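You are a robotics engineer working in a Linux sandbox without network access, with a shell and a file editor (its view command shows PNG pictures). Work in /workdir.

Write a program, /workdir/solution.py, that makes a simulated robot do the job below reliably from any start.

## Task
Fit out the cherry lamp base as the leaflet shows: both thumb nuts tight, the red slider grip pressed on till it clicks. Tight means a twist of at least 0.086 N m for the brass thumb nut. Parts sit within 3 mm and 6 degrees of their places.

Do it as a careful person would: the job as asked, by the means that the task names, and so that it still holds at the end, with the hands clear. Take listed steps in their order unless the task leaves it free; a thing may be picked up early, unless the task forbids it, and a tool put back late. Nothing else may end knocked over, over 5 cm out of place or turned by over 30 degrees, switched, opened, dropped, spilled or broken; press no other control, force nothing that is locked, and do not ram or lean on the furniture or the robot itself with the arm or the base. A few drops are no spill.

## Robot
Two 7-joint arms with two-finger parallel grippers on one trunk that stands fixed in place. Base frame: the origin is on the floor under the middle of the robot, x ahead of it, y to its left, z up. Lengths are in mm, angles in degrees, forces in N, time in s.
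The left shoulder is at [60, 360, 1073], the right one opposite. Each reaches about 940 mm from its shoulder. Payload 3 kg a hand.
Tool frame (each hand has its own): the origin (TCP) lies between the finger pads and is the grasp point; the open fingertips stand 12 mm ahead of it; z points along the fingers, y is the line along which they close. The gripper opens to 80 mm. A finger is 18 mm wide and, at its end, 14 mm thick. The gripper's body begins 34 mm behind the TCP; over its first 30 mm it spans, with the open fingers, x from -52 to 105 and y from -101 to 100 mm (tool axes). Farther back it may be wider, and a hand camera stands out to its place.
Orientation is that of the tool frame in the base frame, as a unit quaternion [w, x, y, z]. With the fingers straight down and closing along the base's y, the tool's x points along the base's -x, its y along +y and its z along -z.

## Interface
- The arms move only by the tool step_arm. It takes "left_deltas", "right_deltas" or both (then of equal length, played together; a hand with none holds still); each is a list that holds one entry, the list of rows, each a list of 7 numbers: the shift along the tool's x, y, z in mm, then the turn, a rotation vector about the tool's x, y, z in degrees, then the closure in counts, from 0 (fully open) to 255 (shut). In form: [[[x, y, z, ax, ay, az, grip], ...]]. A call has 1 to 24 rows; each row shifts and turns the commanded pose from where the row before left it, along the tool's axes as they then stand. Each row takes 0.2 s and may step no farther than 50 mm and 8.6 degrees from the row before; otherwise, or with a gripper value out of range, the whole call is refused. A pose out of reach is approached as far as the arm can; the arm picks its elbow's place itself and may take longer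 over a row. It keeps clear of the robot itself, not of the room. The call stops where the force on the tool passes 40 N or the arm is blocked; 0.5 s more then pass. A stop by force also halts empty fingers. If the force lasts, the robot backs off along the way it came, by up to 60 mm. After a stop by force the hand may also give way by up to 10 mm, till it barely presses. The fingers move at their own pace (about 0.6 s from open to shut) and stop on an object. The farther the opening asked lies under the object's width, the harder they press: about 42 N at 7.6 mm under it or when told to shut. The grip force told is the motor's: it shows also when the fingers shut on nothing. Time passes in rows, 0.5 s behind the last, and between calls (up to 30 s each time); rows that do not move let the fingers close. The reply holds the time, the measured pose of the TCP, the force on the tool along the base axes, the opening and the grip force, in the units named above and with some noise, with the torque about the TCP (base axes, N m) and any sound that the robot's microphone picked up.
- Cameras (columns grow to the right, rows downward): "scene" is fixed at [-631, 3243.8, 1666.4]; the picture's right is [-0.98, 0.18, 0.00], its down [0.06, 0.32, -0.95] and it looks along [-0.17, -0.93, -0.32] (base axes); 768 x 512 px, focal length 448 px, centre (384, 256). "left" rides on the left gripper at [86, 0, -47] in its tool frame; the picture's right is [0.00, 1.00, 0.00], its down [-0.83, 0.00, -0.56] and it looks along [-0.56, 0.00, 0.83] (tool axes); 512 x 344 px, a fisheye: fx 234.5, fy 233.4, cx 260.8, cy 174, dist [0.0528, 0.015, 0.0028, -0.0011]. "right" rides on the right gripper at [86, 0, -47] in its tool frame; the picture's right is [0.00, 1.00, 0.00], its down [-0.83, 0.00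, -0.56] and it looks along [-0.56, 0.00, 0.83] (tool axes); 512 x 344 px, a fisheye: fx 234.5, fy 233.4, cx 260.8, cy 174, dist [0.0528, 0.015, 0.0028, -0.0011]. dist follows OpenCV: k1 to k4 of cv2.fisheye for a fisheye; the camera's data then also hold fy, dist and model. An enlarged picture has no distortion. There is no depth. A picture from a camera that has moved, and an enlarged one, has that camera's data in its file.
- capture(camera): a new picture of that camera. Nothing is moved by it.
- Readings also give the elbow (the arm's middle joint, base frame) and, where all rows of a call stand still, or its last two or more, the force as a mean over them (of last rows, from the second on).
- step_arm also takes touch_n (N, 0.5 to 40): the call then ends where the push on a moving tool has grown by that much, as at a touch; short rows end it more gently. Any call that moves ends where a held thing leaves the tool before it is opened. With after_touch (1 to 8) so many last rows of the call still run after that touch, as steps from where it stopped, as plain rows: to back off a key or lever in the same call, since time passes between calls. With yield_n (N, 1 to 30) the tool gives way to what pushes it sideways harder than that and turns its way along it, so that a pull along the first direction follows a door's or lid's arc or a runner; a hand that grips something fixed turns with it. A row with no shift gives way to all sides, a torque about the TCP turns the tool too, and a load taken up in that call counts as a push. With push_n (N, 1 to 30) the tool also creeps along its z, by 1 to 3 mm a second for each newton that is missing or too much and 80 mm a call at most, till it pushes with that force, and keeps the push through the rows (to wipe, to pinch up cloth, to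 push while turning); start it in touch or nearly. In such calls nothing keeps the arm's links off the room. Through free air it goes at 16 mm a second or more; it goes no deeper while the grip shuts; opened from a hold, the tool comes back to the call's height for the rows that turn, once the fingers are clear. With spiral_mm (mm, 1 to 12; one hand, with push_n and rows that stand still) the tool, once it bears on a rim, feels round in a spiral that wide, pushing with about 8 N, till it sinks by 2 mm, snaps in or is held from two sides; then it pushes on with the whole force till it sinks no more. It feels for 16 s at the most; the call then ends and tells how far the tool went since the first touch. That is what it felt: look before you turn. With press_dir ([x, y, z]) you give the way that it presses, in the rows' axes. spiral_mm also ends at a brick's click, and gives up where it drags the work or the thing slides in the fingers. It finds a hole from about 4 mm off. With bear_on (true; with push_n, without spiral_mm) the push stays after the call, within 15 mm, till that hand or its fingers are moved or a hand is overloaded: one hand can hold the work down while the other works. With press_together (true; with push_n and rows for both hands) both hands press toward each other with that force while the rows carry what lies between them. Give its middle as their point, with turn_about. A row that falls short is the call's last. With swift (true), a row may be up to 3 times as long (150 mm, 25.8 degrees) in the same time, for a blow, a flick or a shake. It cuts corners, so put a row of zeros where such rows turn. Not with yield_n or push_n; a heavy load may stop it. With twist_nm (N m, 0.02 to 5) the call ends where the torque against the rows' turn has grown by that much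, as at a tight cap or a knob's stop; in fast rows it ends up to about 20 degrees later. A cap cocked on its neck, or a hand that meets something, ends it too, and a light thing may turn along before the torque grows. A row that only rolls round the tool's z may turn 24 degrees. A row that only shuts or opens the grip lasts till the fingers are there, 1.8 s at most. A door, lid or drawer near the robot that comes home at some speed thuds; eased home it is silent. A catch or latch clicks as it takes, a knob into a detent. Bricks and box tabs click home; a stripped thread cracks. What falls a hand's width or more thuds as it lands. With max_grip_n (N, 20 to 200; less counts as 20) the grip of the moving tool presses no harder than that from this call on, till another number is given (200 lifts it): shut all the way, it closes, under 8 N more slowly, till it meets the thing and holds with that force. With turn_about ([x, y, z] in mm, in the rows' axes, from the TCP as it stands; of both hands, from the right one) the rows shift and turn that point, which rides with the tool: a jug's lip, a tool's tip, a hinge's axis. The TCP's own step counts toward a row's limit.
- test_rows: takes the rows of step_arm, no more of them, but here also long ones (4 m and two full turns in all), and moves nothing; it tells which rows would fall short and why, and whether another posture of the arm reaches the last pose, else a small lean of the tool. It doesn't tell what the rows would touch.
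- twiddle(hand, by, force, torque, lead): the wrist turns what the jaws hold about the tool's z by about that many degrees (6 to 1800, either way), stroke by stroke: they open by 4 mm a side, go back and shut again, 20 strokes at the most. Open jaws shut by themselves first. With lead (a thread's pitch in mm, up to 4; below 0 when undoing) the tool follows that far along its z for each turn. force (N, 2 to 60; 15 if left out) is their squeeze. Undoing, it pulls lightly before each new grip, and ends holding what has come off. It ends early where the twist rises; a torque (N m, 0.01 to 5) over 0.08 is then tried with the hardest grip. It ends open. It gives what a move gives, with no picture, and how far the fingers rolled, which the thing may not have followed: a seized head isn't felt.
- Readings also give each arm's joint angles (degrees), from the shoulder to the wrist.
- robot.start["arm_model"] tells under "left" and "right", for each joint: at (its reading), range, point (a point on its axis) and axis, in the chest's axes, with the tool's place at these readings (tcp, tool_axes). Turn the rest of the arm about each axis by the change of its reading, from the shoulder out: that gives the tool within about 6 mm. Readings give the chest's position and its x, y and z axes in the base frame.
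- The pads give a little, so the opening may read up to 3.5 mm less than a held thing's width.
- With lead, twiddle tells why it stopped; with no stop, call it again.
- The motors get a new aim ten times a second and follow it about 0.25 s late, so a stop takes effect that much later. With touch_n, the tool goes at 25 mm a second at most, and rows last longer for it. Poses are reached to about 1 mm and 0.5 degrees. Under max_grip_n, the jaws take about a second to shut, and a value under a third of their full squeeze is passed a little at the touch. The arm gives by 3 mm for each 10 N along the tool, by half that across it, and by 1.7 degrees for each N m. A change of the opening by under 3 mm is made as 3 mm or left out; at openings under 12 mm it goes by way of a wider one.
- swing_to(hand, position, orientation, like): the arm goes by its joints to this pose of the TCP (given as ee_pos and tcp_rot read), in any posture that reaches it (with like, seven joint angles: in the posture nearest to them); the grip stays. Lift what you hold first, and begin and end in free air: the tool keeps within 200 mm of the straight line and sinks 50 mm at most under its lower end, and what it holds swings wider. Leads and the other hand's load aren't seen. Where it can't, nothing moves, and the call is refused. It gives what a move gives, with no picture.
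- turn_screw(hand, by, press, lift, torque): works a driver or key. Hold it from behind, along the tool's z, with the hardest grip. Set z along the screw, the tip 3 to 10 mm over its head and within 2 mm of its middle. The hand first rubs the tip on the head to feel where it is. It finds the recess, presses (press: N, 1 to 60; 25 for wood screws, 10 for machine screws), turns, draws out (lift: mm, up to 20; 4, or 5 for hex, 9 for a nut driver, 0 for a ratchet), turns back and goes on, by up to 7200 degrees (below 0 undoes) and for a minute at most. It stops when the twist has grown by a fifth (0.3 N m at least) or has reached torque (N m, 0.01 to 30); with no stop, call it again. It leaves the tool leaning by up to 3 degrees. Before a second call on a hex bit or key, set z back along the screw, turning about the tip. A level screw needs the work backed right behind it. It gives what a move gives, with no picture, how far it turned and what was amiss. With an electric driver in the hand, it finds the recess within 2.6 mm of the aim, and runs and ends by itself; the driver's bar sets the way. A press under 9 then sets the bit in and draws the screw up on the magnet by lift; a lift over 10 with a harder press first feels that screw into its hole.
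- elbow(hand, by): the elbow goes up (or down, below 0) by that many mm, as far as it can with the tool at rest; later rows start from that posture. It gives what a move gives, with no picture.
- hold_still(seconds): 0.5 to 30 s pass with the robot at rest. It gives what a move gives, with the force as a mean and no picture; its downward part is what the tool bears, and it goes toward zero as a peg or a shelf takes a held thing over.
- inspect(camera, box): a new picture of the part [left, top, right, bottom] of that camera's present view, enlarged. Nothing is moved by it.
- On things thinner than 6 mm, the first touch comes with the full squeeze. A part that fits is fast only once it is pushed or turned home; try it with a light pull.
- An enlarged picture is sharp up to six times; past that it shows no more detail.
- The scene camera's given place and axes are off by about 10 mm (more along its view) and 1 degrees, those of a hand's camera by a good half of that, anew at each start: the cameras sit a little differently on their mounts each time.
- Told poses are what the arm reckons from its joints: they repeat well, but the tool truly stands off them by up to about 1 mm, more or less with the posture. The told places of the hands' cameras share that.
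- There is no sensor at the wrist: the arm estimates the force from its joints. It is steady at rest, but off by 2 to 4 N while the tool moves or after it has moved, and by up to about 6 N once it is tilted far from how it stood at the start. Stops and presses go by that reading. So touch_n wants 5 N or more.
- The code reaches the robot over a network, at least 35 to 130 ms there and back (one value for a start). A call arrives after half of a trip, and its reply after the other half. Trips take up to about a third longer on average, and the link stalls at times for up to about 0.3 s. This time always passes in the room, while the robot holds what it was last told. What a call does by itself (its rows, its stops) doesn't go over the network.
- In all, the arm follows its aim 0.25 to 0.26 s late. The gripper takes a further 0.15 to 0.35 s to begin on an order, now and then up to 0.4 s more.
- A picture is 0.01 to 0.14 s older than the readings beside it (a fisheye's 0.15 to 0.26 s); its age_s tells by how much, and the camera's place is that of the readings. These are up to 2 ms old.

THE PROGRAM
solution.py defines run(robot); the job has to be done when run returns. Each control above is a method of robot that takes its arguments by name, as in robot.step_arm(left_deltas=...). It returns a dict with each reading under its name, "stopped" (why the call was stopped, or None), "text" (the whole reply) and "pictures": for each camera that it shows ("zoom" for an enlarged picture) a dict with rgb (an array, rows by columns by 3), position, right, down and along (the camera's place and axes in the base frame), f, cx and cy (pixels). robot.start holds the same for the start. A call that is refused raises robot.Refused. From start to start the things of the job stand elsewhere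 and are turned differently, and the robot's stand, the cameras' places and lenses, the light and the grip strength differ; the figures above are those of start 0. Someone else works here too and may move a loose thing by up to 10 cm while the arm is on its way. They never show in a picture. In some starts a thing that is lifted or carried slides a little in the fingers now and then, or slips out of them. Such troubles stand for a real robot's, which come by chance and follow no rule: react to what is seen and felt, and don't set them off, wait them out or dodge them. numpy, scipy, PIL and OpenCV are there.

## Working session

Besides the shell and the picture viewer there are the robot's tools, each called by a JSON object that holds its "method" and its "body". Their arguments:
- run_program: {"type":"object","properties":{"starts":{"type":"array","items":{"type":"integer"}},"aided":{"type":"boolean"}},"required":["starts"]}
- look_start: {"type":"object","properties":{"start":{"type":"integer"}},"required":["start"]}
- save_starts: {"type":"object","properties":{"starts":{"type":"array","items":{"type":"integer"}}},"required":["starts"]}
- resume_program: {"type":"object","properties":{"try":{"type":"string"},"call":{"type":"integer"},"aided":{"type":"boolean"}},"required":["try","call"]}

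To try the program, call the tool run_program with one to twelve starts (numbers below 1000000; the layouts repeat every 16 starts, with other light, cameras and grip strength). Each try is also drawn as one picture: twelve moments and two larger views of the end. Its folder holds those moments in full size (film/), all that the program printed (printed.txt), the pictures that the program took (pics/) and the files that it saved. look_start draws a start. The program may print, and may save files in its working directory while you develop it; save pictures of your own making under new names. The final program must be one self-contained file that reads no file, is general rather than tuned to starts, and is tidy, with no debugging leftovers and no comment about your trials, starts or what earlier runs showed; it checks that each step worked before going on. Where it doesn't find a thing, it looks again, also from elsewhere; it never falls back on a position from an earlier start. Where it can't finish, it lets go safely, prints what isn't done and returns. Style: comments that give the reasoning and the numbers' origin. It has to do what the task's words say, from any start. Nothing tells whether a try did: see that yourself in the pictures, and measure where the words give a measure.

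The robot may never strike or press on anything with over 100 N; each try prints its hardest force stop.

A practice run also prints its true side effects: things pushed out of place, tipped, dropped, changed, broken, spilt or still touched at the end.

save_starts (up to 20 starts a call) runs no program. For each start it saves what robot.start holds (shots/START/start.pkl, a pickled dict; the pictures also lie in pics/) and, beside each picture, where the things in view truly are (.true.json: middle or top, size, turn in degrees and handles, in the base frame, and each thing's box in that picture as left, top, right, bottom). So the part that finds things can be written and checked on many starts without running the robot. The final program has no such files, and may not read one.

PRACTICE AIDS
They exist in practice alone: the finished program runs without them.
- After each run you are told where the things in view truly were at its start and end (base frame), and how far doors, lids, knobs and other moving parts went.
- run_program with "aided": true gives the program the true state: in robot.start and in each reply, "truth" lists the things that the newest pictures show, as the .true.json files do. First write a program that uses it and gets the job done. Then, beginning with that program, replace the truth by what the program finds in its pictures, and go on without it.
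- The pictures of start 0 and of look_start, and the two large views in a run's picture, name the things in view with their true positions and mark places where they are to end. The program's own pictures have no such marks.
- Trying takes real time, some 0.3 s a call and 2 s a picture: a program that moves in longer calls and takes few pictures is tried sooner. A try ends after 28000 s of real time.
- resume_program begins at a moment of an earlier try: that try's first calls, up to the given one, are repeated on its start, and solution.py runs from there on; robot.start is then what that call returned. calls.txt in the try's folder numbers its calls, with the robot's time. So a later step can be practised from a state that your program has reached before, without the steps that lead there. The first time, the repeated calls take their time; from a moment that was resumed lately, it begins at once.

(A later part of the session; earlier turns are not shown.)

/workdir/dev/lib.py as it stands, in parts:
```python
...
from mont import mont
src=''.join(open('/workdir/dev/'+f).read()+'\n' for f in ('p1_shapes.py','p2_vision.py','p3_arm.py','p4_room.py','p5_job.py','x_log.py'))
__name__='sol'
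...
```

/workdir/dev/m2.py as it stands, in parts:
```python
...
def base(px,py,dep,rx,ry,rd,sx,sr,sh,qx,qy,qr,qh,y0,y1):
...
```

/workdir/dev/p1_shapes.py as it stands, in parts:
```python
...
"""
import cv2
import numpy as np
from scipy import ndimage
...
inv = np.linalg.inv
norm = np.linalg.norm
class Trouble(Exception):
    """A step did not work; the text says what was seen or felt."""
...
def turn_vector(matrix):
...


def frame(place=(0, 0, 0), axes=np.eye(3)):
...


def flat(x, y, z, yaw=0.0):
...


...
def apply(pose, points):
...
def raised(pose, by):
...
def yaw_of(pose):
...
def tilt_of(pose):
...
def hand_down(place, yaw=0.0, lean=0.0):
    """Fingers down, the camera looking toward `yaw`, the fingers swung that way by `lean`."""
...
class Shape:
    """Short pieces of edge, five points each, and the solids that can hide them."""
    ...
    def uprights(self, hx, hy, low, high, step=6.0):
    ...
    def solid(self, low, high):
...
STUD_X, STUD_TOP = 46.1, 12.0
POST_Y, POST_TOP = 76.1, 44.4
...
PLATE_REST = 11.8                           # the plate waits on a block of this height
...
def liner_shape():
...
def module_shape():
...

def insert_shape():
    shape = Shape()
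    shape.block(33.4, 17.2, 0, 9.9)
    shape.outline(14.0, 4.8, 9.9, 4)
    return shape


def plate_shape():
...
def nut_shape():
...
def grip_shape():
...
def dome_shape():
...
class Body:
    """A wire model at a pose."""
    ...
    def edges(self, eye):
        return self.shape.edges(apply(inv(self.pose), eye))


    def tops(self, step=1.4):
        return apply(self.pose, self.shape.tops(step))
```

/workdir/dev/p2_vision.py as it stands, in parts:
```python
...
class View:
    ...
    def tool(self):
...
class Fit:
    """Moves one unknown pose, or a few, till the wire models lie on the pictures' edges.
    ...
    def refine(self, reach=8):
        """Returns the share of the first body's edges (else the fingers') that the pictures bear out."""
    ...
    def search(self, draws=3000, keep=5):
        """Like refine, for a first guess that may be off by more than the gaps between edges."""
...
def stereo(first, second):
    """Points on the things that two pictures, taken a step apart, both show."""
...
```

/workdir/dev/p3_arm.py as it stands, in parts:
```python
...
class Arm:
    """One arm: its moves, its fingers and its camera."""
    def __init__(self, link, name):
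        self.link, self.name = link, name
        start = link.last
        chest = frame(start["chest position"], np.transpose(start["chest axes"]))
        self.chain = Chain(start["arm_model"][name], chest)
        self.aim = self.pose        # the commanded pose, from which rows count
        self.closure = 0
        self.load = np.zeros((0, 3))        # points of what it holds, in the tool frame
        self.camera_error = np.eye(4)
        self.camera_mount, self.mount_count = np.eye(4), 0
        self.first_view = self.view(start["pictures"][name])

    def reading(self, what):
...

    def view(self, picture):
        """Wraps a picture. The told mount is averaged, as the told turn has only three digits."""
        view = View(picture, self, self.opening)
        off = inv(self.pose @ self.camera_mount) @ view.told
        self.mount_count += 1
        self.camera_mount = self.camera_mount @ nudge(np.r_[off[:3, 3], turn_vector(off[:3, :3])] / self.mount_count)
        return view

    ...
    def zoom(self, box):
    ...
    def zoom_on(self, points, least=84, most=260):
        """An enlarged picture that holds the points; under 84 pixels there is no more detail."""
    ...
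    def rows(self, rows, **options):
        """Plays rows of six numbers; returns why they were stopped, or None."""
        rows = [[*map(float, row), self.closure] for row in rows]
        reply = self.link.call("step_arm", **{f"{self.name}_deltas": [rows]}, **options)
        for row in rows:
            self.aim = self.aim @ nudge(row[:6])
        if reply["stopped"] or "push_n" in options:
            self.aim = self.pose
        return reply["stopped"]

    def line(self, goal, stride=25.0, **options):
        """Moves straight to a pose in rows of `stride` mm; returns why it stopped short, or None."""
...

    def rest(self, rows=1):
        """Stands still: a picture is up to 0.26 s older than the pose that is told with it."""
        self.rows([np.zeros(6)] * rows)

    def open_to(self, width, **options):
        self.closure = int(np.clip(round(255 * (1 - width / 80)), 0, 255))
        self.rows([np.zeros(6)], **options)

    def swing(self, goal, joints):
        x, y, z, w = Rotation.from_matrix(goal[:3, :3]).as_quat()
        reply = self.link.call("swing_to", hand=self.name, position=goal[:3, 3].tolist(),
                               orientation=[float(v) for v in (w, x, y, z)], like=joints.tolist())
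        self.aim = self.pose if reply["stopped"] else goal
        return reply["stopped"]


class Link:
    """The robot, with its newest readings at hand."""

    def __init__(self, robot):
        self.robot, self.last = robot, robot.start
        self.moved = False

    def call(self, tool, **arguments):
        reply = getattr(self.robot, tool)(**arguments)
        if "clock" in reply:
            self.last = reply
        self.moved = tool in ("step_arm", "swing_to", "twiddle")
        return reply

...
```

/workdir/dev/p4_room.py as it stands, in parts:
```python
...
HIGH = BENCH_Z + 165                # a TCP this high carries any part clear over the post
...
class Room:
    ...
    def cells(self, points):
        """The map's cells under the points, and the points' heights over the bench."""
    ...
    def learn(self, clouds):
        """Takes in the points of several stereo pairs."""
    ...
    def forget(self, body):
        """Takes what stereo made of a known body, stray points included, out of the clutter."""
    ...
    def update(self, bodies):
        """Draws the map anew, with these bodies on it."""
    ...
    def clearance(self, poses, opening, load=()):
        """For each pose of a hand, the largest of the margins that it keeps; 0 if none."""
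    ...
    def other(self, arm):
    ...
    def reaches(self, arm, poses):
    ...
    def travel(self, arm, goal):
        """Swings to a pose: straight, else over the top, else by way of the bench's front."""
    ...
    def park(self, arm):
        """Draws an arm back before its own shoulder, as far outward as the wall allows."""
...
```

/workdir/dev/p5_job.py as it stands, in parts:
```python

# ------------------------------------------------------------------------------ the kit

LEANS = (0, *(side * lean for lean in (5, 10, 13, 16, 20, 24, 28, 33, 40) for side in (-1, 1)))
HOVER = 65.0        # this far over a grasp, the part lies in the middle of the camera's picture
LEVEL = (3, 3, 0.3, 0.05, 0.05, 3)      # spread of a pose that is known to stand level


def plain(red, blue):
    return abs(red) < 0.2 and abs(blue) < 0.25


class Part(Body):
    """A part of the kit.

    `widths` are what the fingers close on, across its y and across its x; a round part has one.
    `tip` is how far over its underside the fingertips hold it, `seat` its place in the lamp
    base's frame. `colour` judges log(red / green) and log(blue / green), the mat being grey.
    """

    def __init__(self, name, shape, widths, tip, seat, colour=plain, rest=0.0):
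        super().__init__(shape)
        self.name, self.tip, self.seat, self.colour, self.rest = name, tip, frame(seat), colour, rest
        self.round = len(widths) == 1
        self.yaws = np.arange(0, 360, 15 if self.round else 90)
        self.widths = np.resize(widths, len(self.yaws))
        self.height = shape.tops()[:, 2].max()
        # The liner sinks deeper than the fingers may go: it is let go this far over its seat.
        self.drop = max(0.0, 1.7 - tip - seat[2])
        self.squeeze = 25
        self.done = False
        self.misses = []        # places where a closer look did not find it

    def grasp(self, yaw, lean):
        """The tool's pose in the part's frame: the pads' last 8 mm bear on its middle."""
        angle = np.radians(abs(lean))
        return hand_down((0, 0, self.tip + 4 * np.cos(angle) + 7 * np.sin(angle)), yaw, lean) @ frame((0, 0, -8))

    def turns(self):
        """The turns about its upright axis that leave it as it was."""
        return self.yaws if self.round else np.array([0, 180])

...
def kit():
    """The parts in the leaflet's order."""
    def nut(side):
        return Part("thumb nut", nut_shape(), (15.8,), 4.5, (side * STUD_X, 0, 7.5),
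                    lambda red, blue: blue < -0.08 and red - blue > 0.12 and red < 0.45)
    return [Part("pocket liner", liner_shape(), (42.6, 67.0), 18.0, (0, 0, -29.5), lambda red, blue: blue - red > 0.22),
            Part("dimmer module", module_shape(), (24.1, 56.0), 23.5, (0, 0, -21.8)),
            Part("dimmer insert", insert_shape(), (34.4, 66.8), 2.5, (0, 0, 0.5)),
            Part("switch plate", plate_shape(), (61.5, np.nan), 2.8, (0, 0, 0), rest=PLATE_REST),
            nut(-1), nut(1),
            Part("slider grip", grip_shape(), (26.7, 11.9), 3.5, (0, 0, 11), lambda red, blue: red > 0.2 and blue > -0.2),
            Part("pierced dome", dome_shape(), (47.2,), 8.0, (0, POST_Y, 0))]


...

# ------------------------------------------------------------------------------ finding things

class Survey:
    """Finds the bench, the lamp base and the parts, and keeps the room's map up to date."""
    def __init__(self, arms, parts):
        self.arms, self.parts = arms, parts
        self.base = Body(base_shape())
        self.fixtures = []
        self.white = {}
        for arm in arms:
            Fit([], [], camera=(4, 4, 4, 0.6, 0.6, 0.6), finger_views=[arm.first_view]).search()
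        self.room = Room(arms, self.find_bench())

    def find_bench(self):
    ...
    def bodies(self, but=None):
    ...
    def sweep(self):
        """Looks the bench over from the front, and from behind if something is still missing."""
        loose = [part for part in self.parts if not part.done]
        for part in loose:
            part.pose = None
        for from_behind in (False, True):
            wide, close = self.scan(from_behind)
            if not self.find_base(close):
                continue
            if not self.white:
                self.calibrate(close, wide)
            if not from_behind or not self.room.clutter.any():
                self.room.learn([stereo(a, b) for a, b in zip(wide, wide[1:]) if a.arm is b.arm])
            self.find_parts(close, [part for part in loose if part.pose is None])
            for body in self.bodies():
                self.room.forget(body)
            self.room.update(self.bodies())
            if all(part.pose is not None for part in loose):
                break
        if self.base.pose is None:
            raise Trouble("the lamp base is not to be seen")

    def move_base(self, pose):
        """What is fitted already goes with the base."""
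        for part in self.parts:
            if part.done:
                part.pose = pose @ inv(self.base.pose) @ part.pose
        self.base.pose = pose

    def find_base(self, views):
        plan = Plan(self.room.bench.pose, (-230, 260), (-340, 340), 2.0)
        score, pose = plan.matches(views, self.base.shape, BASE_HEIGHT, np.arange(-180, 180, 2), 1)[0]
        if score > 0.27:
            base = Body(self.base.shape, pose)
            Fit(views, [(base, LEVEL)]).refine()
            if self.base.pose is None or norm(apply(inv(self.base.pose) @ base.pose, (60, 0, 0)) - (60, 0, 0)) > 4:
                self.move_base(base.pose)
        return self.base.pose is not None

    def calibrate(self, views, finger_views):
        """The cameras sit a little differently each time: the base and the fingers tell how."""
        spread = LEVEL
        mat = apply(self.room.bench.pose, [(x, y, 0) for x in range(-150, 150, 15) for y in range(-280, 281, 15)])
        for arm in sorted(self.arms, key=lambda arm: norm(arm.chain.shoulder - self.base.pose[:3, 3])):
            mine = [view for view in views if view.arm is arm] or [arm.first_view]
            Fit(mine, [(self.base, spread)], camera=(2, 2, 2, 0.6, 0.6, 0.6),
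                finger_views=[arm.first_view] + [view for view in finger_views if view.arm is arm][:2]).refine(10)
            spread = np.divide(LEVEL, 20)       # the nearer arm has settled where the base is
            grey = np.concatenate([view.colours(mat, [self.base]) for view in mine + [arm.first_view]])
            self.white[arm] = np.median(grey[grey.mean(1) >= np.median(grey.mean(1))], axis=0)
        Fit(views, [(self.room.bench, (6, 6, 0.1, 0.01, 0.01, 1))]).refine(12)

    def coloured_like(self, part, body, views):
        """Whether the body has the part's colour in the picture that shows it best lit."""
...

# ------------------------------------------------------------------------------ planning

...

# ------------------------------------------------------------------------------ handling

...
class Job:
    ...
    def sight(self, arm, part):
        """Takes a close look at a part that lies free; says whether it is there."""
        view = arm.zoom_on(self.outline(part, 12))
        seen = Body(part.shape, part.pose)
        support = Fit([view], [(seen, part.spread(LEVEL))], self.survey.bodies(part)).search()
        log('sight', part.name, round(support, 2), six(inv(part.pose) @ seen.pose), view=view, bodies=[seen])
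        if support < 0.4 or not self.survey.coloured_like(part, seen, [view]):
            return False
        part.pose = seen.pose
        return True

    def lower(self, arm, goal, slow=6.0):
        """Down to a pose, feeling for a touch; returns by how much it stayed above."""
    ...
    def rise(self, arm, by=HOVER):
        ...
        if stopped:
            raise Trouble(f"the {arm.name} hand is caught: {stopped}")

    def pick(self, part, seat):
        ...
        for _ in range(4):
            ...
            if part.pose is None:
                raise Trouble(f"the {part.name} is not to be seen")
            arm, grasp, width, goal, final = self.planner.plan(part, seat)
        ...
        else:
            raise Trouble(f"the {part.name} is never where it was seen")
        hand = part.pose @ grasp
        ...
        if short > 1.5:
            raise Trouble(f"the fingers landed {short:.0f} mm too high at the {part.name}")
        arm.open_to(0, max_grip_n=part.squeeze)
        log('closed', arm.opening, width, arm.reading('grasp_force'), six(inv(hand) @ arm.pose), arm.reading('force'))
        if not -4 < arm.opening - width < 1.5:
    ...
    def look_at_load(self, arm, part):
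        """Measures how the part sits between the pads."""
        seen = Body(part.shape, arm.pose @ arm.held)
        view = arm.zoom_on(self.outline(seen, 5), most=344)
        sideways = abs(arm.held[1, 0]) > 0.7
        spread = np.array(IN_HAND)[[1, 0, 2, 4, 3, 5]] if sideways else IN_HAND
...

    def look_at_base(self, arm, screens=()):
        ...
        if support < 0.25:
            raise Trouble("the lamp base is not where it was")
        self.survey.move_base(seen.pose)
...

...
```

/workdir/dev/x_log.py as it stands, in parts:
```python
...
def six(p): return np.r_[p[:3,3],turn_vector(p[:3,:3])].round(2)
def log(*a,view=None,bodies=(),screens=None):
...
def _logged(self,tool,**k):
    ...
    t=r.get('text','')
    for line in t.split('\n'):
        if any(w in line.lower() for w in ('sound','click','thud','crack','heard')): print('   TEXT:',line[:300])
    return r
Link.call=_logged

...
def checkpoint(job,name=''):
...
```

```bash
cd /workdir/dev
python - <<'EOF'
s=open('p5_job.py').read()
a=s.index('# ------------------------------------------------------------------------------ finding things')
b=s.index('# ------------------------------------------------------------------------------ planning')
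c=s.index('# ------------------------------------------------------------------------------ handling')
survey=s[a:b]
kit='''
# ------------------------------------------------------------------------------ the kit

HOVER = 65.0        # this far over a grasp, the part lies in the middle of the camera's picture
LEVEL = (3, 3, 0.3, 0.05, 0.05, 3)      # spread of a pose that is known to stand level


def plain(red, blue):
    return abs(red) < 0.2 and abs(blue) < 0.25


class Part(Body):
    """A part of the kit.

    `widths` are what the fingers close on, across its y and across its x; a round part has one.
    `tip` is how far over its underside the fingertips hold it, and `shift` how far from its middle
    they may. `seat` is its place in the lamp base's frame; from `mouth` over that on, it can catch
    on something. `colour` judges log(red / green) and log(blue / green), the mat being grey.
    """

    def __init__(self, name, shape, widths, tip, seat, mouth, colour=plain, shift=0.0, rest=0.0, squeeze=200):
        super().__init__(shape)
        self.name, self.tip, self.seat, self.mouth = name, tip, frame(seat), mouth
        self.colour, self.shift, self.rest, self.squeeze = colour, shift, rest, squeeze
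        self.round = len(widths) == 1
        self.yaws = np.arange(0, 360, 15 if self.round else 90)
        self.widths = np.resize(widths, len(self.yaws))
        self.height = shape.tops()[:, 2].max()
        # The liner sinks deeper than the fingers may go: it is let go this far over its seat.
        self.drop = max(0.0, 1.7 - tip - seat[2])
        self.done = False
        self.misses = []        # places where a closer look did not find it

    def grasp(self, yaw, lean, shift=0.0):
        """The tool's pose in the part's frame: the fingers' last 8 mm bear on it."""
        angle = np.radians(abs(lean))
        place = (shift, 0, self.tip + 4 * np.cos(angle) + 8 * np.sin(angle))
        return hand_down(place, yaw, lean) @ frame((0, 0, -8))

    def turns(self):
        """The turns about its upright axis that leave it as it was."""
        return self.yaws if self.round else np.array([0, 180])

    def spread(self, spread):
        return np.array(spread, float) * (1, 1, 1, 1, 1, 1e-3 if self.round else 1)


def kit():
    """The parts in the leaflet's order. The thin-walled ones are held more gently."""
    def nut(side):
        return Part("thumb nut", nut_shape(), (15.8,), 4.0, (side * STUD_X, 0, 7.8), 5.3,
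                    lambda red, blue: blue < -0.08 and red - blue > 0.12 and red < 0.45)
    return [
        Part("pocket liner", liner_shape(), (42.6, 67.0), 18.0, (0, 0, -30), 30,
             lambda red, blue: blue - red > 0.22, shift=20),
        Part("dimmer module", module_shape(), (24.1, 56.0), 23.5, (0, 0, -21.8), 20, shift=15),
        Part("dimmer insert", insert_shape(), (34.4, 66.8), 2.0, (0, 0, 0.5), 10, shift=20),
        # The plate is taken by its top step: its full width leaves the open jaws no play.
        Part("switch plate", plate_shape(), (61.5, np.nan), 2.7, (0, 0, 0), 13, shift=38, rest=PLATE_REST),
        nut(-1), nut(1),
        Part("slider grip", grip_shape(), (26.7, 11.9), 2.5, (0, 0, 11), 6, lambda red, blue: red > 0.2 and blue > -0.2),
        Part("pierced dome", dome_shape(), (47.2,), 8.0, (0, POST_Y, 0), 10)]


def jaws_for(width):
    """The opening with which the fingers come down round a part."""
    return width + 8


'''
open('p5_survey.py','w').write(kit+survey.rstrip()+'\n')
EOF
cat > p6_plan.py <<'EOF'

# ------------------------------------------------------------------------------ planning

LEANS = np.array([0, *(side * lean for lean in (5, 10, 13, 16, 20, 24, 28, 33, 40) for side in (-1, 1))])
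Way = namedtuple("Way", "merit arm grasp width goal final")


class Planner:
    """Chooses arm and grasp such that the hand has room both where a part is and where it goes."""

    def __init__(self, survey):
        self.survey, self.room = survey, survey.room

    def worth(self, arm, hands, opening):
        """Rates poses of a hand by their clearance; -inf where it is out of reach or would touch."""
        sound = np.ones(len(hands), bool)
        for lift in (0, HOVER):
            if sound.any():
                sound[sound] = self.room.reaches(arm, raised(hands[sound], lift))
        kept = np.zeros(len(hands))
        kept[sound] = self.room.clearance(hands[sound], opening)
        # From the robot's side the camera has the best light.
        facing = -hands[:, :2, 0] @ self.room.bench.pose[:2, 0]
        return np.where(kept > 0, 11 - 11 / kept.clip(1) + 0.4 * facing, -np.inf)

    def merits(self, arm, part, pose, shift=0.0):
        """Rates each yaw and lean of the hand on the part at this pose; upright is the surest hold."""
        merit = np.full((len(part.yaws), len(LEANS)), -np.inf)
        for width in set(part.widths[:1] if shift else part.widths[np.isfinite(part.widths)]):
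            some = part.widths == width
            hands = np.array([pose @ part.grasp(yaw, lean, shift) for yaw in part.yaws[some] for lean in LEANS])
            merit[some] = self.worth(arm, hands, jaws_for(width)).reshape(-1, len(LEANS))
        return merit - 0.1 * abs(LEANS) - 1.2 * (LEANS != 0) - 2 * (shift != 0)

    def carry(self, arm, part, here, goal, shift=0.0, final=False):
        """The best way to take the part to `goal`, given the merits `here` where it is."""
        best = Way(-np.inf, arm, None, None, goal, final)
        if np.isinf(here).all():
            return best
        there = self.merits(arm, part, goal, shift)
        options = zip(np.searchsorted(part.yaws, part.turns()), part.turns())
        for steps, turned in [(0, 0)] if shift else options:
            ends = np.array([here, np.roll(there, -steps, 0)])
            if final:       # a nut is screwed on about the tool's axis
                ends[..., abs(LEANS) > (0 if part.name == "thumb nut" else 20)] = -np.inf
            both = ends.min(0) + 0.2 * ends.sum(0)
            yaw, lean = np.unravel_index(both.argmax(), both.shape)
            if both.max() > best.merit:
                best = Way(both.max(), arm, part.grasp(part.yaws[yaw], LEANS[lean], shift), part.widths[yaw],
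                           goal @ flat(0, 0, 0, turned), final)
        return best

    def spots(self, part):
        """Poses for the part on free places of the mat, the roomiest first."""
        room = self.room
        free = ndimage.distance_transform_edt(room.heights < 1) * room.CELL
        places = apply(room.bench.pose, [(x, y, 0) for x in range(-160, 131, 15) for y in range(-220, 271, 15)])
        gaps = free[room.cells(places)[0]] - norm(part.shape.tops()[:, :2], axis=1).max()
        chosen = []
        for place, gap in sorted(zip(places, gaps), key=lambda pair: -pair[1]):
            if gap > 8 and len(chosen) < 16 and all(norm(place - other) > 45 for other in chosen):
                chosen.append(place)
                yield [flat(*place, yaw_of(room.bench.pose) + yaw) for yaw in range(0, 360, 45)]

    def plan(self, part, seat):
        """The way to the part's seat or, where no grasp serves at both ends, to a place to change over."""
        self.room.update(self.survey.bodies(part))
        arms = self.survey.arms
        here = {(arm, 0): self.merits(arm, part, part.pose) for arm in arms}
        ways = [self.carry(arm, part, here[arm, 0], seat, final=True) for arm in arms]
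        if part.shift and max(merit.max() for merit in here.values()) < 3:
            here.update({(arm, shift): self.merits(arm, part, part.pose, shift)
                         for arm in arms for shift in (-part.shift, part.shift)})
        enough = 1.2 * max(merit.max() for merit in here.values()) - 3      # a change over costs 3
        for spots in self.spots(part):
            if max(way.merit for way in ways) >= enough:
                break
            for spot in spots[:1 if part.round else 4 if len(here) == len(arms) else 8]:
                onward = max(self.carry(arm, part, self.merits(arm, part, spot), seat, final=True).merit for arm in arms)
                for (arm, shift), merits in here.items():
                    way = self.carry(arm, part, merits, spot, shift)
                    ways.append(way._replace(merit=min(way.merit, onward) + 0.1 * onward - 3))
        way = max(ways, key=lambda way: way.merit)
        if way.merit == -np.inf:
            raise Trouble(f"no hand has the room and the reach to take the {part.name} to its place")
        log('plan', part.name, way.arm.name, 'merit', round(way.merit, 1), 'grasp', way.grasp[:3, 3].round(), 'lean', round(180 - tilt_of(way.grasp)), 'yaw', round(yaw_of(part.pose @ way.grasp @ np.diag([-1., 1, -1, 1]))), 'clear', self.room.clearance([part.pose @ way.grasp, way.goal @ way.grasp], jaws_for(way.width)), 'to', 'seat' if way.final else way.goal[:2, 3].round(), round(yaw_of(way.goal @ way.grasp @ np.diag([-1., 1, -1, 1]))))
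        return way

    def resting_place(self, arm, part):
        """A free place at which the arm can set down the part as it holds it now."""
        self.room.update(self.survey.bodies(part))
        best = -np.inf, None
        for spots in self.spots(part):
            worth = self.worth(arm, np.array(spots) @ inv(arm.held), jaws_for(arm.opening))
            best = max(best, (worth.max(), spots[worth.argmax()]), key=lambda pair: pair[0])
            if best[0] > 9:
                break
        if best[1] is None:
            raise Trouble(f"there is no free place for the {part.name}")
        return best[1]
EOF
cat > p7_job.py <<'EOF'

# ------------------------------------------------------------------------------ handling

TOUCH = 8.0         # N; the arm's estimate of the force is off by up to 6
STEP = 1.5          # of a descent by feel
HELD_BACK = 1.5     # a free arm lands within 1 mm of its aim; held back this far, it presses with 4 N
# The fits have 0.8 to 1.2 mm of play, so these shifts in the hand's x and y cover 2 mm around the aim.
SEARCH = ((0, 0), (1, 0), (-1, 0), (0, 1), (0, -1), (2, 0), (-2, 0), (1.3, 1.3), (-1.3, -1.3), (1.3, -1.3), (-1.3, 1.3))
# Spreads of a held part's pose about the pads: x level and along them, y from pad to pad, z up.
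JUST_GRIPPED = (0.4, 0.8, 0.4, 0.4, 0.6, 1.0)
CARRIED = (0.25, 0.2, 3.0, 0.3, 4.0, 0.4)       # it can slide down or swing about the pads
PITCH = 0.8         # of the studs' thread; a nut runs down in six turns
TIGHTEN = 0.15      # N m; the task's 0.086 with room for the error of the wrist's estimate


class Job:
    """Fits the parts one after the other."""

    def __init__(self, link, parts):
        self.link, self.parts = link, parts
        self.arms = [Arm(link, name) for name in ("left", "right")]
        self.survey = Survey(self.arms, parts)
        self.room, self.base = self.survey.room, self.survey.base
        self.planner = Planner(self.survey)

    def fitted(self):
        return [part for part in self.parts if part.done]

    # Looking

    def sight(self, arm, part):
        """Takes a close look at a part that lies free; says whether it is there."""
        view = arm.zoom_on(part.outline(12))
        seen = Body(part.shape, part.pose)
        support = Fit([view], [(seen, part.spread(LEVEL))], self.survey.bodies(part)).search()
        log('sight', part.name, round(support, 2), six(inv(part.pose) @ seen.pose), view=view, bodies=[seen])
        if support < 0.4 or not self.survey.coloured_like(part, seen, [view]):
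            return False
        part.pose = seen.pose
        return True

    def look_at_load(self, arm, part, spread):
        """Measures how the part sits between the pads.

        One picture tells little about depth, so the fit may only move the part as it can have moved.
        """
        if arm.opening < arm.gripped - 3:
            raise Trouble(f"the {part.name} has slipped out of the fingers")
        body = Body(part.shape, arm.pose @ arm.held)
        view = arm.zoom_on(body.outline(6), most=344)
        across = view.tool[:3, 1]
        pads = flat(*apply(view.tool, (0, 0, 8)), np.degrees(np.arctan2(-across[0], across[1])))
        seen = Pivoted(part.shape, pads, inv(pads) @ view.tool @ arm.held)
        fit = Fit([view], [(seen, part.spread(spread))])
        support = fit.search()
        log('load', part.name, round(support, 2), six(inv(pads) @ seen.pose), arm.opening, view=view, bodies=[seen])
        if support < 0.35:
            raise Trouble(f"the {part.name} does not sit in the fingers as it should")
        arm.hold(part, inv(view.tool) @ seen.pose @ seen.inner)

    def look_at_base(self, arm, part):
        """Measures the base from over the seat, where the arm's own errors are those of the fitting."""
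        view = arm.zoom_on(self.survey.base_middle(), most=300)
        screens = self.fitted() + ([] if arm.held is None else [Body(part.shape, arm.pose @ arm.held)])
        seen = Body(self.base.shape, self.base.pose)
        support = Fit([view], [(seen, (1, 1, 0.05, 0.02, 0.02, 0.4))], screens).refine(10)
        if support < 0.45:
            support = Fit([view], [(seen, (6, 6, 0.05, 0.02, 0.02, 3))], screens).search()
        log('base', round(support, 2), six(inv(self.base.pose) @ seen.pose), view=view, bodies=[seen], screens=screens + [seen])
        if support < 0.4:
            self.survey.stale = True
            raise Trouble("the lamp base is not where it was")
        self.survey.move_base(seen.pose)

    def look_at_stem(self, arm, part):
        """The slider's stem shares the module's play on the studs; returns where it is on the base."""
        stem = Body(stem_shape(), self.base.pose)
        view = arm.zoom_on(stem.outline(8))
        support = Fit([view], [(stem, (0.8, 0.8, 0.2, 0.02, 0.02, 0.3))], [Body(part.shape, arm.pose @ arm.held)]).search()
        log('stem', round(support, 2), six(inv(self.base.pose) @ stem.pose), view=view, bodies=[stem])
        return frame((inv(self.base.pose) @ stem.pose)[:3, 3] * (1, 1, 0) * (support > 0.4))

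    def seated(self, arm, part, over=0.0):
        """Whether the picture shows the part in its seat, or `over` mm higher."""
        seat = raised(self.base.pose @ part.seat, over)
        seen = Body(part.shape, seat)
        view = arm.zoom_on(seen.outline(8), most=344)
        others = [self.base] + [other for other in self.fitted() if other is not part]
        support = Fit([view], [(seen, part.spread((0.7, 0.7, 2, 1.5, 1.5, 1.5)))], others).search()
        off = inv(seat) @ seen.pose
        log('check', part.name, round(support, 2), six(off), view=view, bodies=[seen], screens=others + [seen])
        # The task allows 3 mm and 6 degrees; the rest is for the error of the measurement.
        return support > 0.38 and norm(off[:3, 3]) < 2.5 and norm(turn_vector(off[:3, :3])) < 4

    # Moving

    def rise(self, arm, by=HOVER):
        stopped = arm.line(raised(arm.pose, by), 12)
        if stopped:
            raise Trouble(f"the {arm.name} hand is caught: {stopped}")

    def feel_down(self, arm, goal, mouth):
        """Lowers the hand to `goal`, the last stretch step by step; returns how far above it stuck.

        The told pose shows a touch far sooner than the estimated force. Above `mouth` the hand is
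        still free, and its aim is corrected by what it missed the last step by.
        """
        heights = np.arange(0, mouth + 2.5 * STEP, STEP)[::-1]
        if arm.aim[2, 3] > goal[2, 3] + heights[0] + 25:
            arm.line(raised(goal, heights[0] + 20), 12, touch_n=TOUCH)
        arm.line(raised(goal, heights[0] + STEP), 5, touch_n=TOUCH)
        bias = np.zeros(3)
        for height in heights:
            miss = (arm.pose - goal)[:3, 3]
            if miss[2] > height + STEP + HELD_BACK:
                break
            if height + STEP > mouth:
                bias -= 0.5 * miss * (1, 1, 0)
            arm.line(frame(bias) @ raised(goal, height))
        log('down', (arm.pose - goal)[:3, 3].round(1), arm.reading('force'))
        return (arm.pose - goal)[2, 3]

    def let_go(self, arm):
        arm.open_to(jaws_for(arm.opening))
        arm.hold(None, None)

    def approach(self, part):
        """Brings a hand over the part, wherever that lies by now. Returns the way planned for it."""
        for _ in range(4):
            if part.pose is None or self.survey.stale:
                self.survey.sweep()
            if part.pose is None:
                raise Trouble(f"the {part.name} is not to be seen")
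            way = self.planner.plan(part, raised(self.base.pose @ part.seat, part.drop))
            self.room.update(self.survey.bodies())
            self.room.park(self.room.other(way.arm))
            way.arm.open_to(jaws_for(way.width))
            self.room.travel(way.arm, raised(part.pose @ way.grasp, HOVER))
            expected = part.pose
            if not self.sight(way.arm, part):
                part.misses.append(part.pose[:3, 3])
                part.pose = None
            elif norm((part.pose - expected)[:3, 3]) < 3:
                return way
        raise Trouble(f"the {part.name} is never where it was seen")

    def pick(self, part):
        way = self.approach(part)
        arm, pose, part.pose = way.arm, part.pose, None
        short = self.feel_down(arm, pose @ way.grasp, 0)
        if short > 2:
            raise Trouble(f"the fingers landed {short:.0f} mm too high at the {part.name}")
        arm.open_to(0, max_grip_n=part.squeeze)
        log('closed', arm.opening, way.width, arm.reading('grasp_force'))
        if abs(arm.opening - way.width + 1) > 3:        # the pads give a little
            raise Trouble(f"the fingers closed to {arm.opening:.1f} mm on the {part.name}, not to {way.width}")
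        held = inv(arm.pose) @ pose
        held[1, 3] = 0      # the closing fingers have centred it
        arm.gripped = arm.opening
        arm.hold(part, held)
        self.look_at_load(arm, part, JUST_GRIPPED)
        self.room.update(self.survey.bodies())
        self.rise(arm)
        return way

    def put_down(self, arm, part, spot):
        self.room.travel(arm, raised(spot @ inv(arm.held), HOVER))
        self.look_at_load(arm, part, CARRIED)
        self.feel_down(arm, raised(spot @ inv(arm.held), -0.3), 3)
        part.pose = spot
        self.let_go(arm)
        self.rise(arm)

    def bring(self, part):
        """Gets the part over its seat. Returns the arm, and the pose on the base to lower it to."""
        for _ in range(3):
            way = self.pick(part)
            if way.final:
                on_base = inv(self.base.pose) @ way.goal
                self.room.travel(way.arm, raised(way.goal @ inv(way.arm.held), HOVER))
                self.look_at_load(way.arm, part, CARRIED)
                self.look_at_base(way.arm, part)
                return way.arm, on_base
            self.put_down(way.arm, part, way.goal)
        raise Trouble(f"no grasp on the {part.name} leaves room at its seat")

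    def insert(self, arm, part, on_base, taken):
        """Lowers the part till `taken` says that it has gone in, trying round about the aim."""
        for x, y in SEARCH:
            hand = self.base.pose @ on_base @ inv(arm.held)
            across = hand[:3, 1]
            hand = frame(x * np.cross(across, (0, 0, 1)) + y * across) @ hand
            if taken(hand):
                return
            arm.line(raised(arm.pose, 6), 3)
            self.look_at_load(arm, part, CARRIED)       # the touch may have tipped it
        raise Trouble(f"the {part.name} does not go into its place")

    # The three kinds of fitting

    def lay_in(self, arm, part, on_base):
        self.insert(arm, part, on_base, lambda hand: self.feel_down(arm, hand, part.mouth - part.drop) < 2.2)
        self.let_go(arm)
        self.rise(arm)

    def screw_on(self, arm, part, on_base):
        def caught(hand):
            """Sets the nut on the stud. If the thread has taken it, it resists a light pull."""
            self.feel_down(arm, raised(hand, part.mouth - 2.5), 2.5)
            touch = arm.pose
            arm.line(raised(touch, 3.5), 2)     # about 7 N; at 11 the base begins to tip
            lifted = (arm.pose - touch)[2, 3]
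            log('pull', round(lifted, 1), arm.reading('force'))
            if lifted < 1.6:
                arm.line(touch)
            return lifted < 1.6
        self.insert(arm, part, on_base, caught)
        rolled = arm.twiddle(90)[0]
        arm.hold(None, None)
        # From now on the tool's axis is the stud's, so that the strokes don't drag the base about.
        stud = self.base.pose @ part.seat
        arm.line(frame(stud[:3, 3] + (0, 0, part.mouth + part.tip + 12), arm.aim[:3, :3]))
        stops = 0
        while stops < 2 and rolled < 8 * 360:
            more, stopped = arm.twiddle(720 if rolled < 5 * 360 else 240)
            rolled += more
            stops = stops + 1 if stopped else 0
            log('twiddle', more, stopped, (arm.pose - stud)[:3, 3].round(1))
            if stopped and "twist" not in stopped:
                raise Trouble(f"the {part.name} was lost while turning it: {stopped}")
        # A last stroke with the hardest grip: the pads only slip at well over the twist asked for.
        arm.open_to(0)
        arm.rows([(0, 0, 0, 0, 0, 4)] * 8)
        log('stroke', arm.opening, arm.reading('grasp_force'))
        self.let_go(arm)
        self.rise(arm)

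    def press(self, arm):
        """Pushes straight down till the click; push fits go home under 25 N or less."""
        start = arm.pose
        for depth in np.arange(2, 23, 2):       # the arm gives by 1 mm for each 1.7 N
            if self.link.clicked or arm.reading("force")[2] > 32 or arm.line(raised(start, -depth), 1):
                break
        log('press', depth, self.link.clicked, arm.reading('force'), (arm.pose - start)[:3, 3].round(1))
        arm.line(start, 5)

    def snap_on(self, arm, part, on_base):
        on_base = self.look_at_stem(arm, part) @ on_base
        self.link.clicked = False
        self.insert(arm, part, on_base, lambda hand: self.feel_down(arm, raised(hand, 1.5), part.mouth - 1.5) < 2)
        self.press(arm)
        self.let_go(arm)
        if not self.link.clicked:       # it has slid up between the pads: the fingertips press on its top
            self.rise(arm, 25)
            arm.open_to(0)
            top = self.base.pose @ on_base @ (0, 0, part.height + 12, 1)
            self.feel_down(arm, frame(top[:3], arm.aim[:3, :3]), 3)
            self.press(arm)
        self.rise(arm)
        if not self.link.clicked:
            raise Trouble(f"the {part.name} has not clicked")

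    def fit(self, part):
        arm, on_base = self.bring(part)
        {"thumb nut": self.screw_on, "slider grip": self.snap_on}.get(part.name, self.lay_in)(arm, part, on_base)
        if not self.seated(arm, part):
            self.look_at_base(arm, part)
            if not self.seated(arm, part):
                raise Trouble(f"the {part.name} does not sit in its place")
        part.pose, part.done = self.base.pose @ part.seat, True

    def free_hands(self, part):
        """After a trouble: sets down what a hand still holds, and lifts the hands clear."""
        for arm in self.arms:
            if arm.held is not None and arm.opening > 5:
                self.rise(arm, 40)
                self.put_down(arm, part, self.planner.resting_place(arm, part))
            elif arm.pose[2, 3] < HIGH - 60:
                self.let_go(arm)
                self.rise(arm)
            arm.hold(None, None)

    def work(self):
        for part in self.parts:
            for _ in range(4):
                try:
                    self.fit(part)
                    checkpoint(self, part.name)
                    break
                except Trouble as trouble:
                    print(f"Setback: {trouble}.")
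                    checkpoint(self, 'trouble')
                    self.free_hands(part)
            else:
                return


def run(robot):
    parts = kit()
    try:
        job = Job(Link(robot), parts)
        job.work()
        for arm in job.arms:
            job.room.park(arm)
    except (Trouble, robot.Refused) as trouble:
        print(f"Given up: {trouble}.")
    missing = [part.name for part in parts if not part.done]
    print(f"Not done: {', '.join(missing)}." if missing else "The lamp base is fitted out.")
EOF
python - <<'EOF'
s=open('p1_shapes.py').read()
s=s.replace('import cv2\n','from collections import namedtuple\n\nimport cv2\n',1)
s=s.replace('''def insert_shape():''','''def stem_shape():
    """What shows of the slider's stem through the insert, in the lamp base's frame."""
    shape = Shape()
    shape.outline(1.9, 4.0, 17.6, 2)
    shape.uprights(1.9, 4.0, 11, 17.6, 2)
    shape.solid((-1.9, -4.0, 9), (1.9, 4.0, 17.6))
    return shape


def insert_shape():''')
s=s.replace('''        return self.shape.edges(apply(inv(self.pose), eye))


    def tops(self, step=1.4):
        return apply(self.pose, self.shape.tops(step))
''','''        return self.shape.edges(apply(inv(self.pose), eye))

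    def tops(self, step=1.4):
        return apply(self.pose, self.shape.tops(step))

    def outline(self, margin):
        """Points of its edges, moved outward by `margin`."""
        points = apply(self.pose, np.array(self.shape.pieces)[:, 2])
        return np.concatenate([points + step for step in margin * np.r_[np.eye(3)[:2], -np.eye(3)[:2]]])


class Pivoted:
    """A body whose pose is that of another frame, in which the wire model stands at `inner`."""

    def __init__(self, shape, pose, inner):
        self.shape, self.pose, self.inner = shape, pose, inner

    def hides(self, points, eye, grow=-0.35):
        return Body(self.shape, self.pose @ self.inner).hides(points, eye, grow)

    def edges(self, eye):
        return apply(self.inner, Body(self.shape, self.pose @ self.inner).edges(eye))

''')
open('p1_shapes.py','w').write(s)

s=open('p3_arm.py').read()
s=s.replace('''        self.load = np.zeros((0, 3))        # points of what it holds, in the tool frame
''','''        self.gripped = 0.0          # the opening at which the fingers took hold
        self.held, self.load = None, np.zeros((0, 3))
''')
s=s.replace('''    def view(self, picture):''','''    def hold(self, part, pose):
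        """Notes the pose and the points, in the tool frame, of what the hand holds."""
        self.held = pose
        self.load = np.zeros((0, 3)) if part is None else Body(part.shape, pose).outline(0)[::4]

    def view(self, picture):''',1)
a=s.index('    def rest(self'); b=s.index('    def open_to')
s=s[:a]+s[b:]
s=s.replace('''        self.aim = self.pose if reply["stopped"] else goal
        return reply["stopped"]
''','''        self.aim = self.pose if reply["stopped"] else goal
        return reply["stopped"]

    def twiddle(self, by):
        """Screws on what is between the fingers; returns how far they rolled and why they stopped."""
        reply = self.link.call("twiddle", hand=self.name, by=by, lead=PITCH, torque=TIGHTEN)
        self.aim, self.closure = self.pose, int(255 * (1 - self.opening / 80))
        return reply["fingers rolled"], reply["stopped"]
''')
s=s.replace('''        if reply["stopped"] or "push_n" in options:''','''        if reply["stopped"]:''')
s=s.replace("        self.moved = False\n","        self.moved = self.clicked = False\n")
s=s.replace('''        self.moved = tool in''','''        self.clicked |= any(sound in str(reply.get("heard")) for sound in ("snap", "click"))
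        self.moved = tool in''')
open('p3_arm.py','w').write(s)

s=open('p5_survey.py').read()
s=s.replace('''        self.white = {}
''','''        self.white = {}
        self.stale = True       # whether the bench has to be looked over anew
''')
s=s.replace('''            if not self.white:
                self.calibrate(close, wide)
            if not from_behind or not self.room.clutter.any():
                self.room.learn([stereo(a, b) for a, b in zip(wide, wide[1:]) if a.arm is b.arm])
''','''            first = not self.white
            if first:
                self.calibrate(close)
            if first or not from_behind:
                self.room.learn([stereo(a, b) for a, b in zip(wide, wide[1:]) if a.arm is b.arm])
            if first:
                self.room.forget(self.base)
                self.room.update([self.base])
                self.calibrate(close + self.circle_base())
''')
s=s.replace('''            raise Trouble("the lamp base is not to be seen")
''','''            raise Trouble("the lamp base is not to be seen")
        self.stale = False

    def base_middle(self):
        """Points around the pocket and the post."""
        return apply(self.base.pose, [(x, y, 0) for x in (-70, 70) for y in (-55, 85)])

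    def circle_base(self):
        """Close pictures of the base from opposite sides, in which a camera's errors show reversed."""
        arm = min(self.arms, key=lambda arm: norm(arm.chain.shoulder - self.base.pose[:3, 3]))
        self.room.park(self.room.other(arm))
        views = []
        for heading in yaw_of(self.room.bench.pose) + np.array([0, -45, 45, -90, 90]):
            poses = [hand_down(self.base.pose[:3, 3] + (0, 0, height), heading + yaw)
                     for height, yaw in ((140, 0), (80, -90), (80, 90))]
            if self.room.reaches(arm, poses).all():
                for pose in poses:
                    self.room.travel(arm, pose)
                    views.append(arm.zoom_on(self.base_middle(), most=300))
                break
        return views
''')
s=s.replace("    def calibrate(self, views, finger_views):","    def calibrate(self, views):")
s=s.replace('''        spread = LEVEL
        mat =''','''        spread = np.array([3, 3, 0.6, 0.05, 0.05, 1])
        mat =''')
s=s.replace('''camera=(2, 2, 2, 0.6, 0.6, 0.6),
                finger_views=[arm.first_view] + [view for view in finger_views if view.arm is arm][:2]).refine(10)
            spread = np.divide(LEVEL, 20)       # the nearer arm has settled where the base is''','''camera=(2, 2, 2, 0.6, 0.6, 0.6), finger_views=[arm.finger_view]).refine(20)
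            spread = spread / 10        # the nearer arm has settled where the base is''')
s=s.replace('''            Fit([], [], camera=(4, 4, 4, 0.6, 0.6, 0.6), finger_views=[arm.first_view]).search()
''','''            Fit([], [], camera=(4, 4, 4, 0.6, 0.6, 0.6), finger_views=[arm.first_view]).search()
            arm.finger_view = arm.zoom((100, 124, 420, 344))
''')
open('p5_survey.py','w').write(s)
s=open('p3_arm.py').read()
s=s.replace('''        self.first_view = self.view(start["pictures"][name])
''','''        self.first_view = self.finger_view = self.view(start["pictures"][name])
''')
open('p3_arm.py','w').write(s)
s=open('x_log.py').read()
s=s.replace("    for line in t.split('\\n'):\n        if any(w in line.lower() for w in ('sound','click','thud','crack','heard')): print('   TEXT:',line[:300])\n","    if r.get('heard'): print('   HEARD:',r['heard'])\n    if r.get('stopped') and 'twist' not in r['stopped']: print('   STOP:',tool,r['stopped'][:90])\n")
open('x_log.py','w').write(s)
EOF
mv p5_job.py old_p5_job.txt
sed -i 's/p5_job.py/p5_survey.py p6_plan.py p7_job.py/' build.sh; sed -i "s/'p5_job.py'/'p5_survey.py','p6_plan.py','p7_job.py'/" lib.py; ./build.sh x_log.py; cat t_plan.py; sed -n 25,36p ../runs/018_start1/printed.txt
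```

```text
1759 ../solution.py
from load import *
ims=[]
def why(pl,p,pose):
    R=pl.room; out=[]
    for arm in pl.survey.arms:
        for yaw,w in zip(p.yaws,p.widths):
            if np.isnan(w): continue
            H=np.array([pose@p.grasp(yaw,l) for l in LEANS]); j,ok=arm.chain.solve(H); j2,ok2=arm.chain.solve(raised(H,HOVER)); wg=R.wall_gap(arm,j)
            pts=np.r_[finger_points(jaws_for(w)),HAND]
            for h,l,o,o2,g in zip(H,LEANS,ok,ok2,wg):
                if not o: continue
                c,z=R.cells(apply(h,pts)); pen=R.grown[0][c]-z; i=pen.argmax()
                out.append((max(pen[i],6-g),arm.name,round(wrap(yaw+yaw_of(pose))),l,bool(o2),round(g),pts[i].round(),apply(h,pts[i]).round(),int((pen>0).sum())))
    out.sort(key=lambda o:o[0])
    for o in out[:3]: print('      ',round(o[0],1),*o[1:])

for s in map(int,sys.argv[1:]):
    link,arms,fish,zoom,tr=load(s); t0=time.time(); print('=====',s)
    parts=kit(); sv=Survey(arms,parts); sv.scan=lambda b:(fish,zoom)
    import load as L_; L_.log=lambda *a:None
    sv.sweep(); L_.log=print
    for p in parts:
        T=[t for t in tr if t['name'].split()[-1]==p.name.split()[-1]]
        if p.pose is None:
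            T=[t for t in T if all(q.pose is None or norm(q.pose[:2,3]-t['centre'][:2])>8 for q in parts)]
            print('MISSING',p.name,[t['centre'] for t in T]); p.pose=flat(*T[0]['centre'][:2],BENCH_Z,T[0]['yaw'])
        elif min(norm(p.pose[:2,3]-t['centre'][:2]) for t in T)>4: print('WRONG',p.name,p.pose[:3,3],[t['centre'] for t in T])
    sv.room.update(sv.bodies())
    H=sv.room.heights[::-1,::-1][60:380,100:560]
    im=cv2.applyColorMap((H.clip(0,127)*2).astype(np.uint8),cv2.COLORMAP_TURBO); im[H<1]=0; ims.append(im)
    pl=Planner(sv); t1=time.time()
    for p in parts:
        try:
            for _ in range(3):
                arm,g,w,goal,final=pl.plan(p,raised(sv.base.pose@p.seat,p.drop)); p.pose=raised(goal,-p.drop*final)
                if final: break
        except Trouble as e: print('TROUBLE',e); why(pl,p,p.pose); why(pl,p,raised(sv.base.pose@p.seat,p.drop)); p.pose=sv.base.pose@p.seat
        p.done=True
    print('times',round(t1-t0,1),round(time.time()-t1,1))
cv2.imwrite(f'v{sys.argv[1]}.png',mont(ims,4,(391,272),sys.argv[1:]))
left_ee_pos: [390.2, 509.7, 1079.8]
left_tcp_rot: [-0.001, 0.001, 1.0, -0.001]
left_force: [-0.3, -2.6, 0.3]
left_mean force: [-0.37, -2.69, 0.29]
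left_ft_torque: [0.34, 0.02, 0.01]
left_grip_width: 80.1
left_grasp_force: 0.1
left_joint angles: [-24.1, -33.6, -0.3, 149.7, -0.1, 64.1, -24.4]
left_elbow: [-37.0, 317.2, 1381.8]
right_ee_pos: [765.5, -122.8, 814.1]
right_tcp_rot: [-0.005, -0.047, 0.999, 0.004]
right_force: [2.3, -1.8, 1.3]
```

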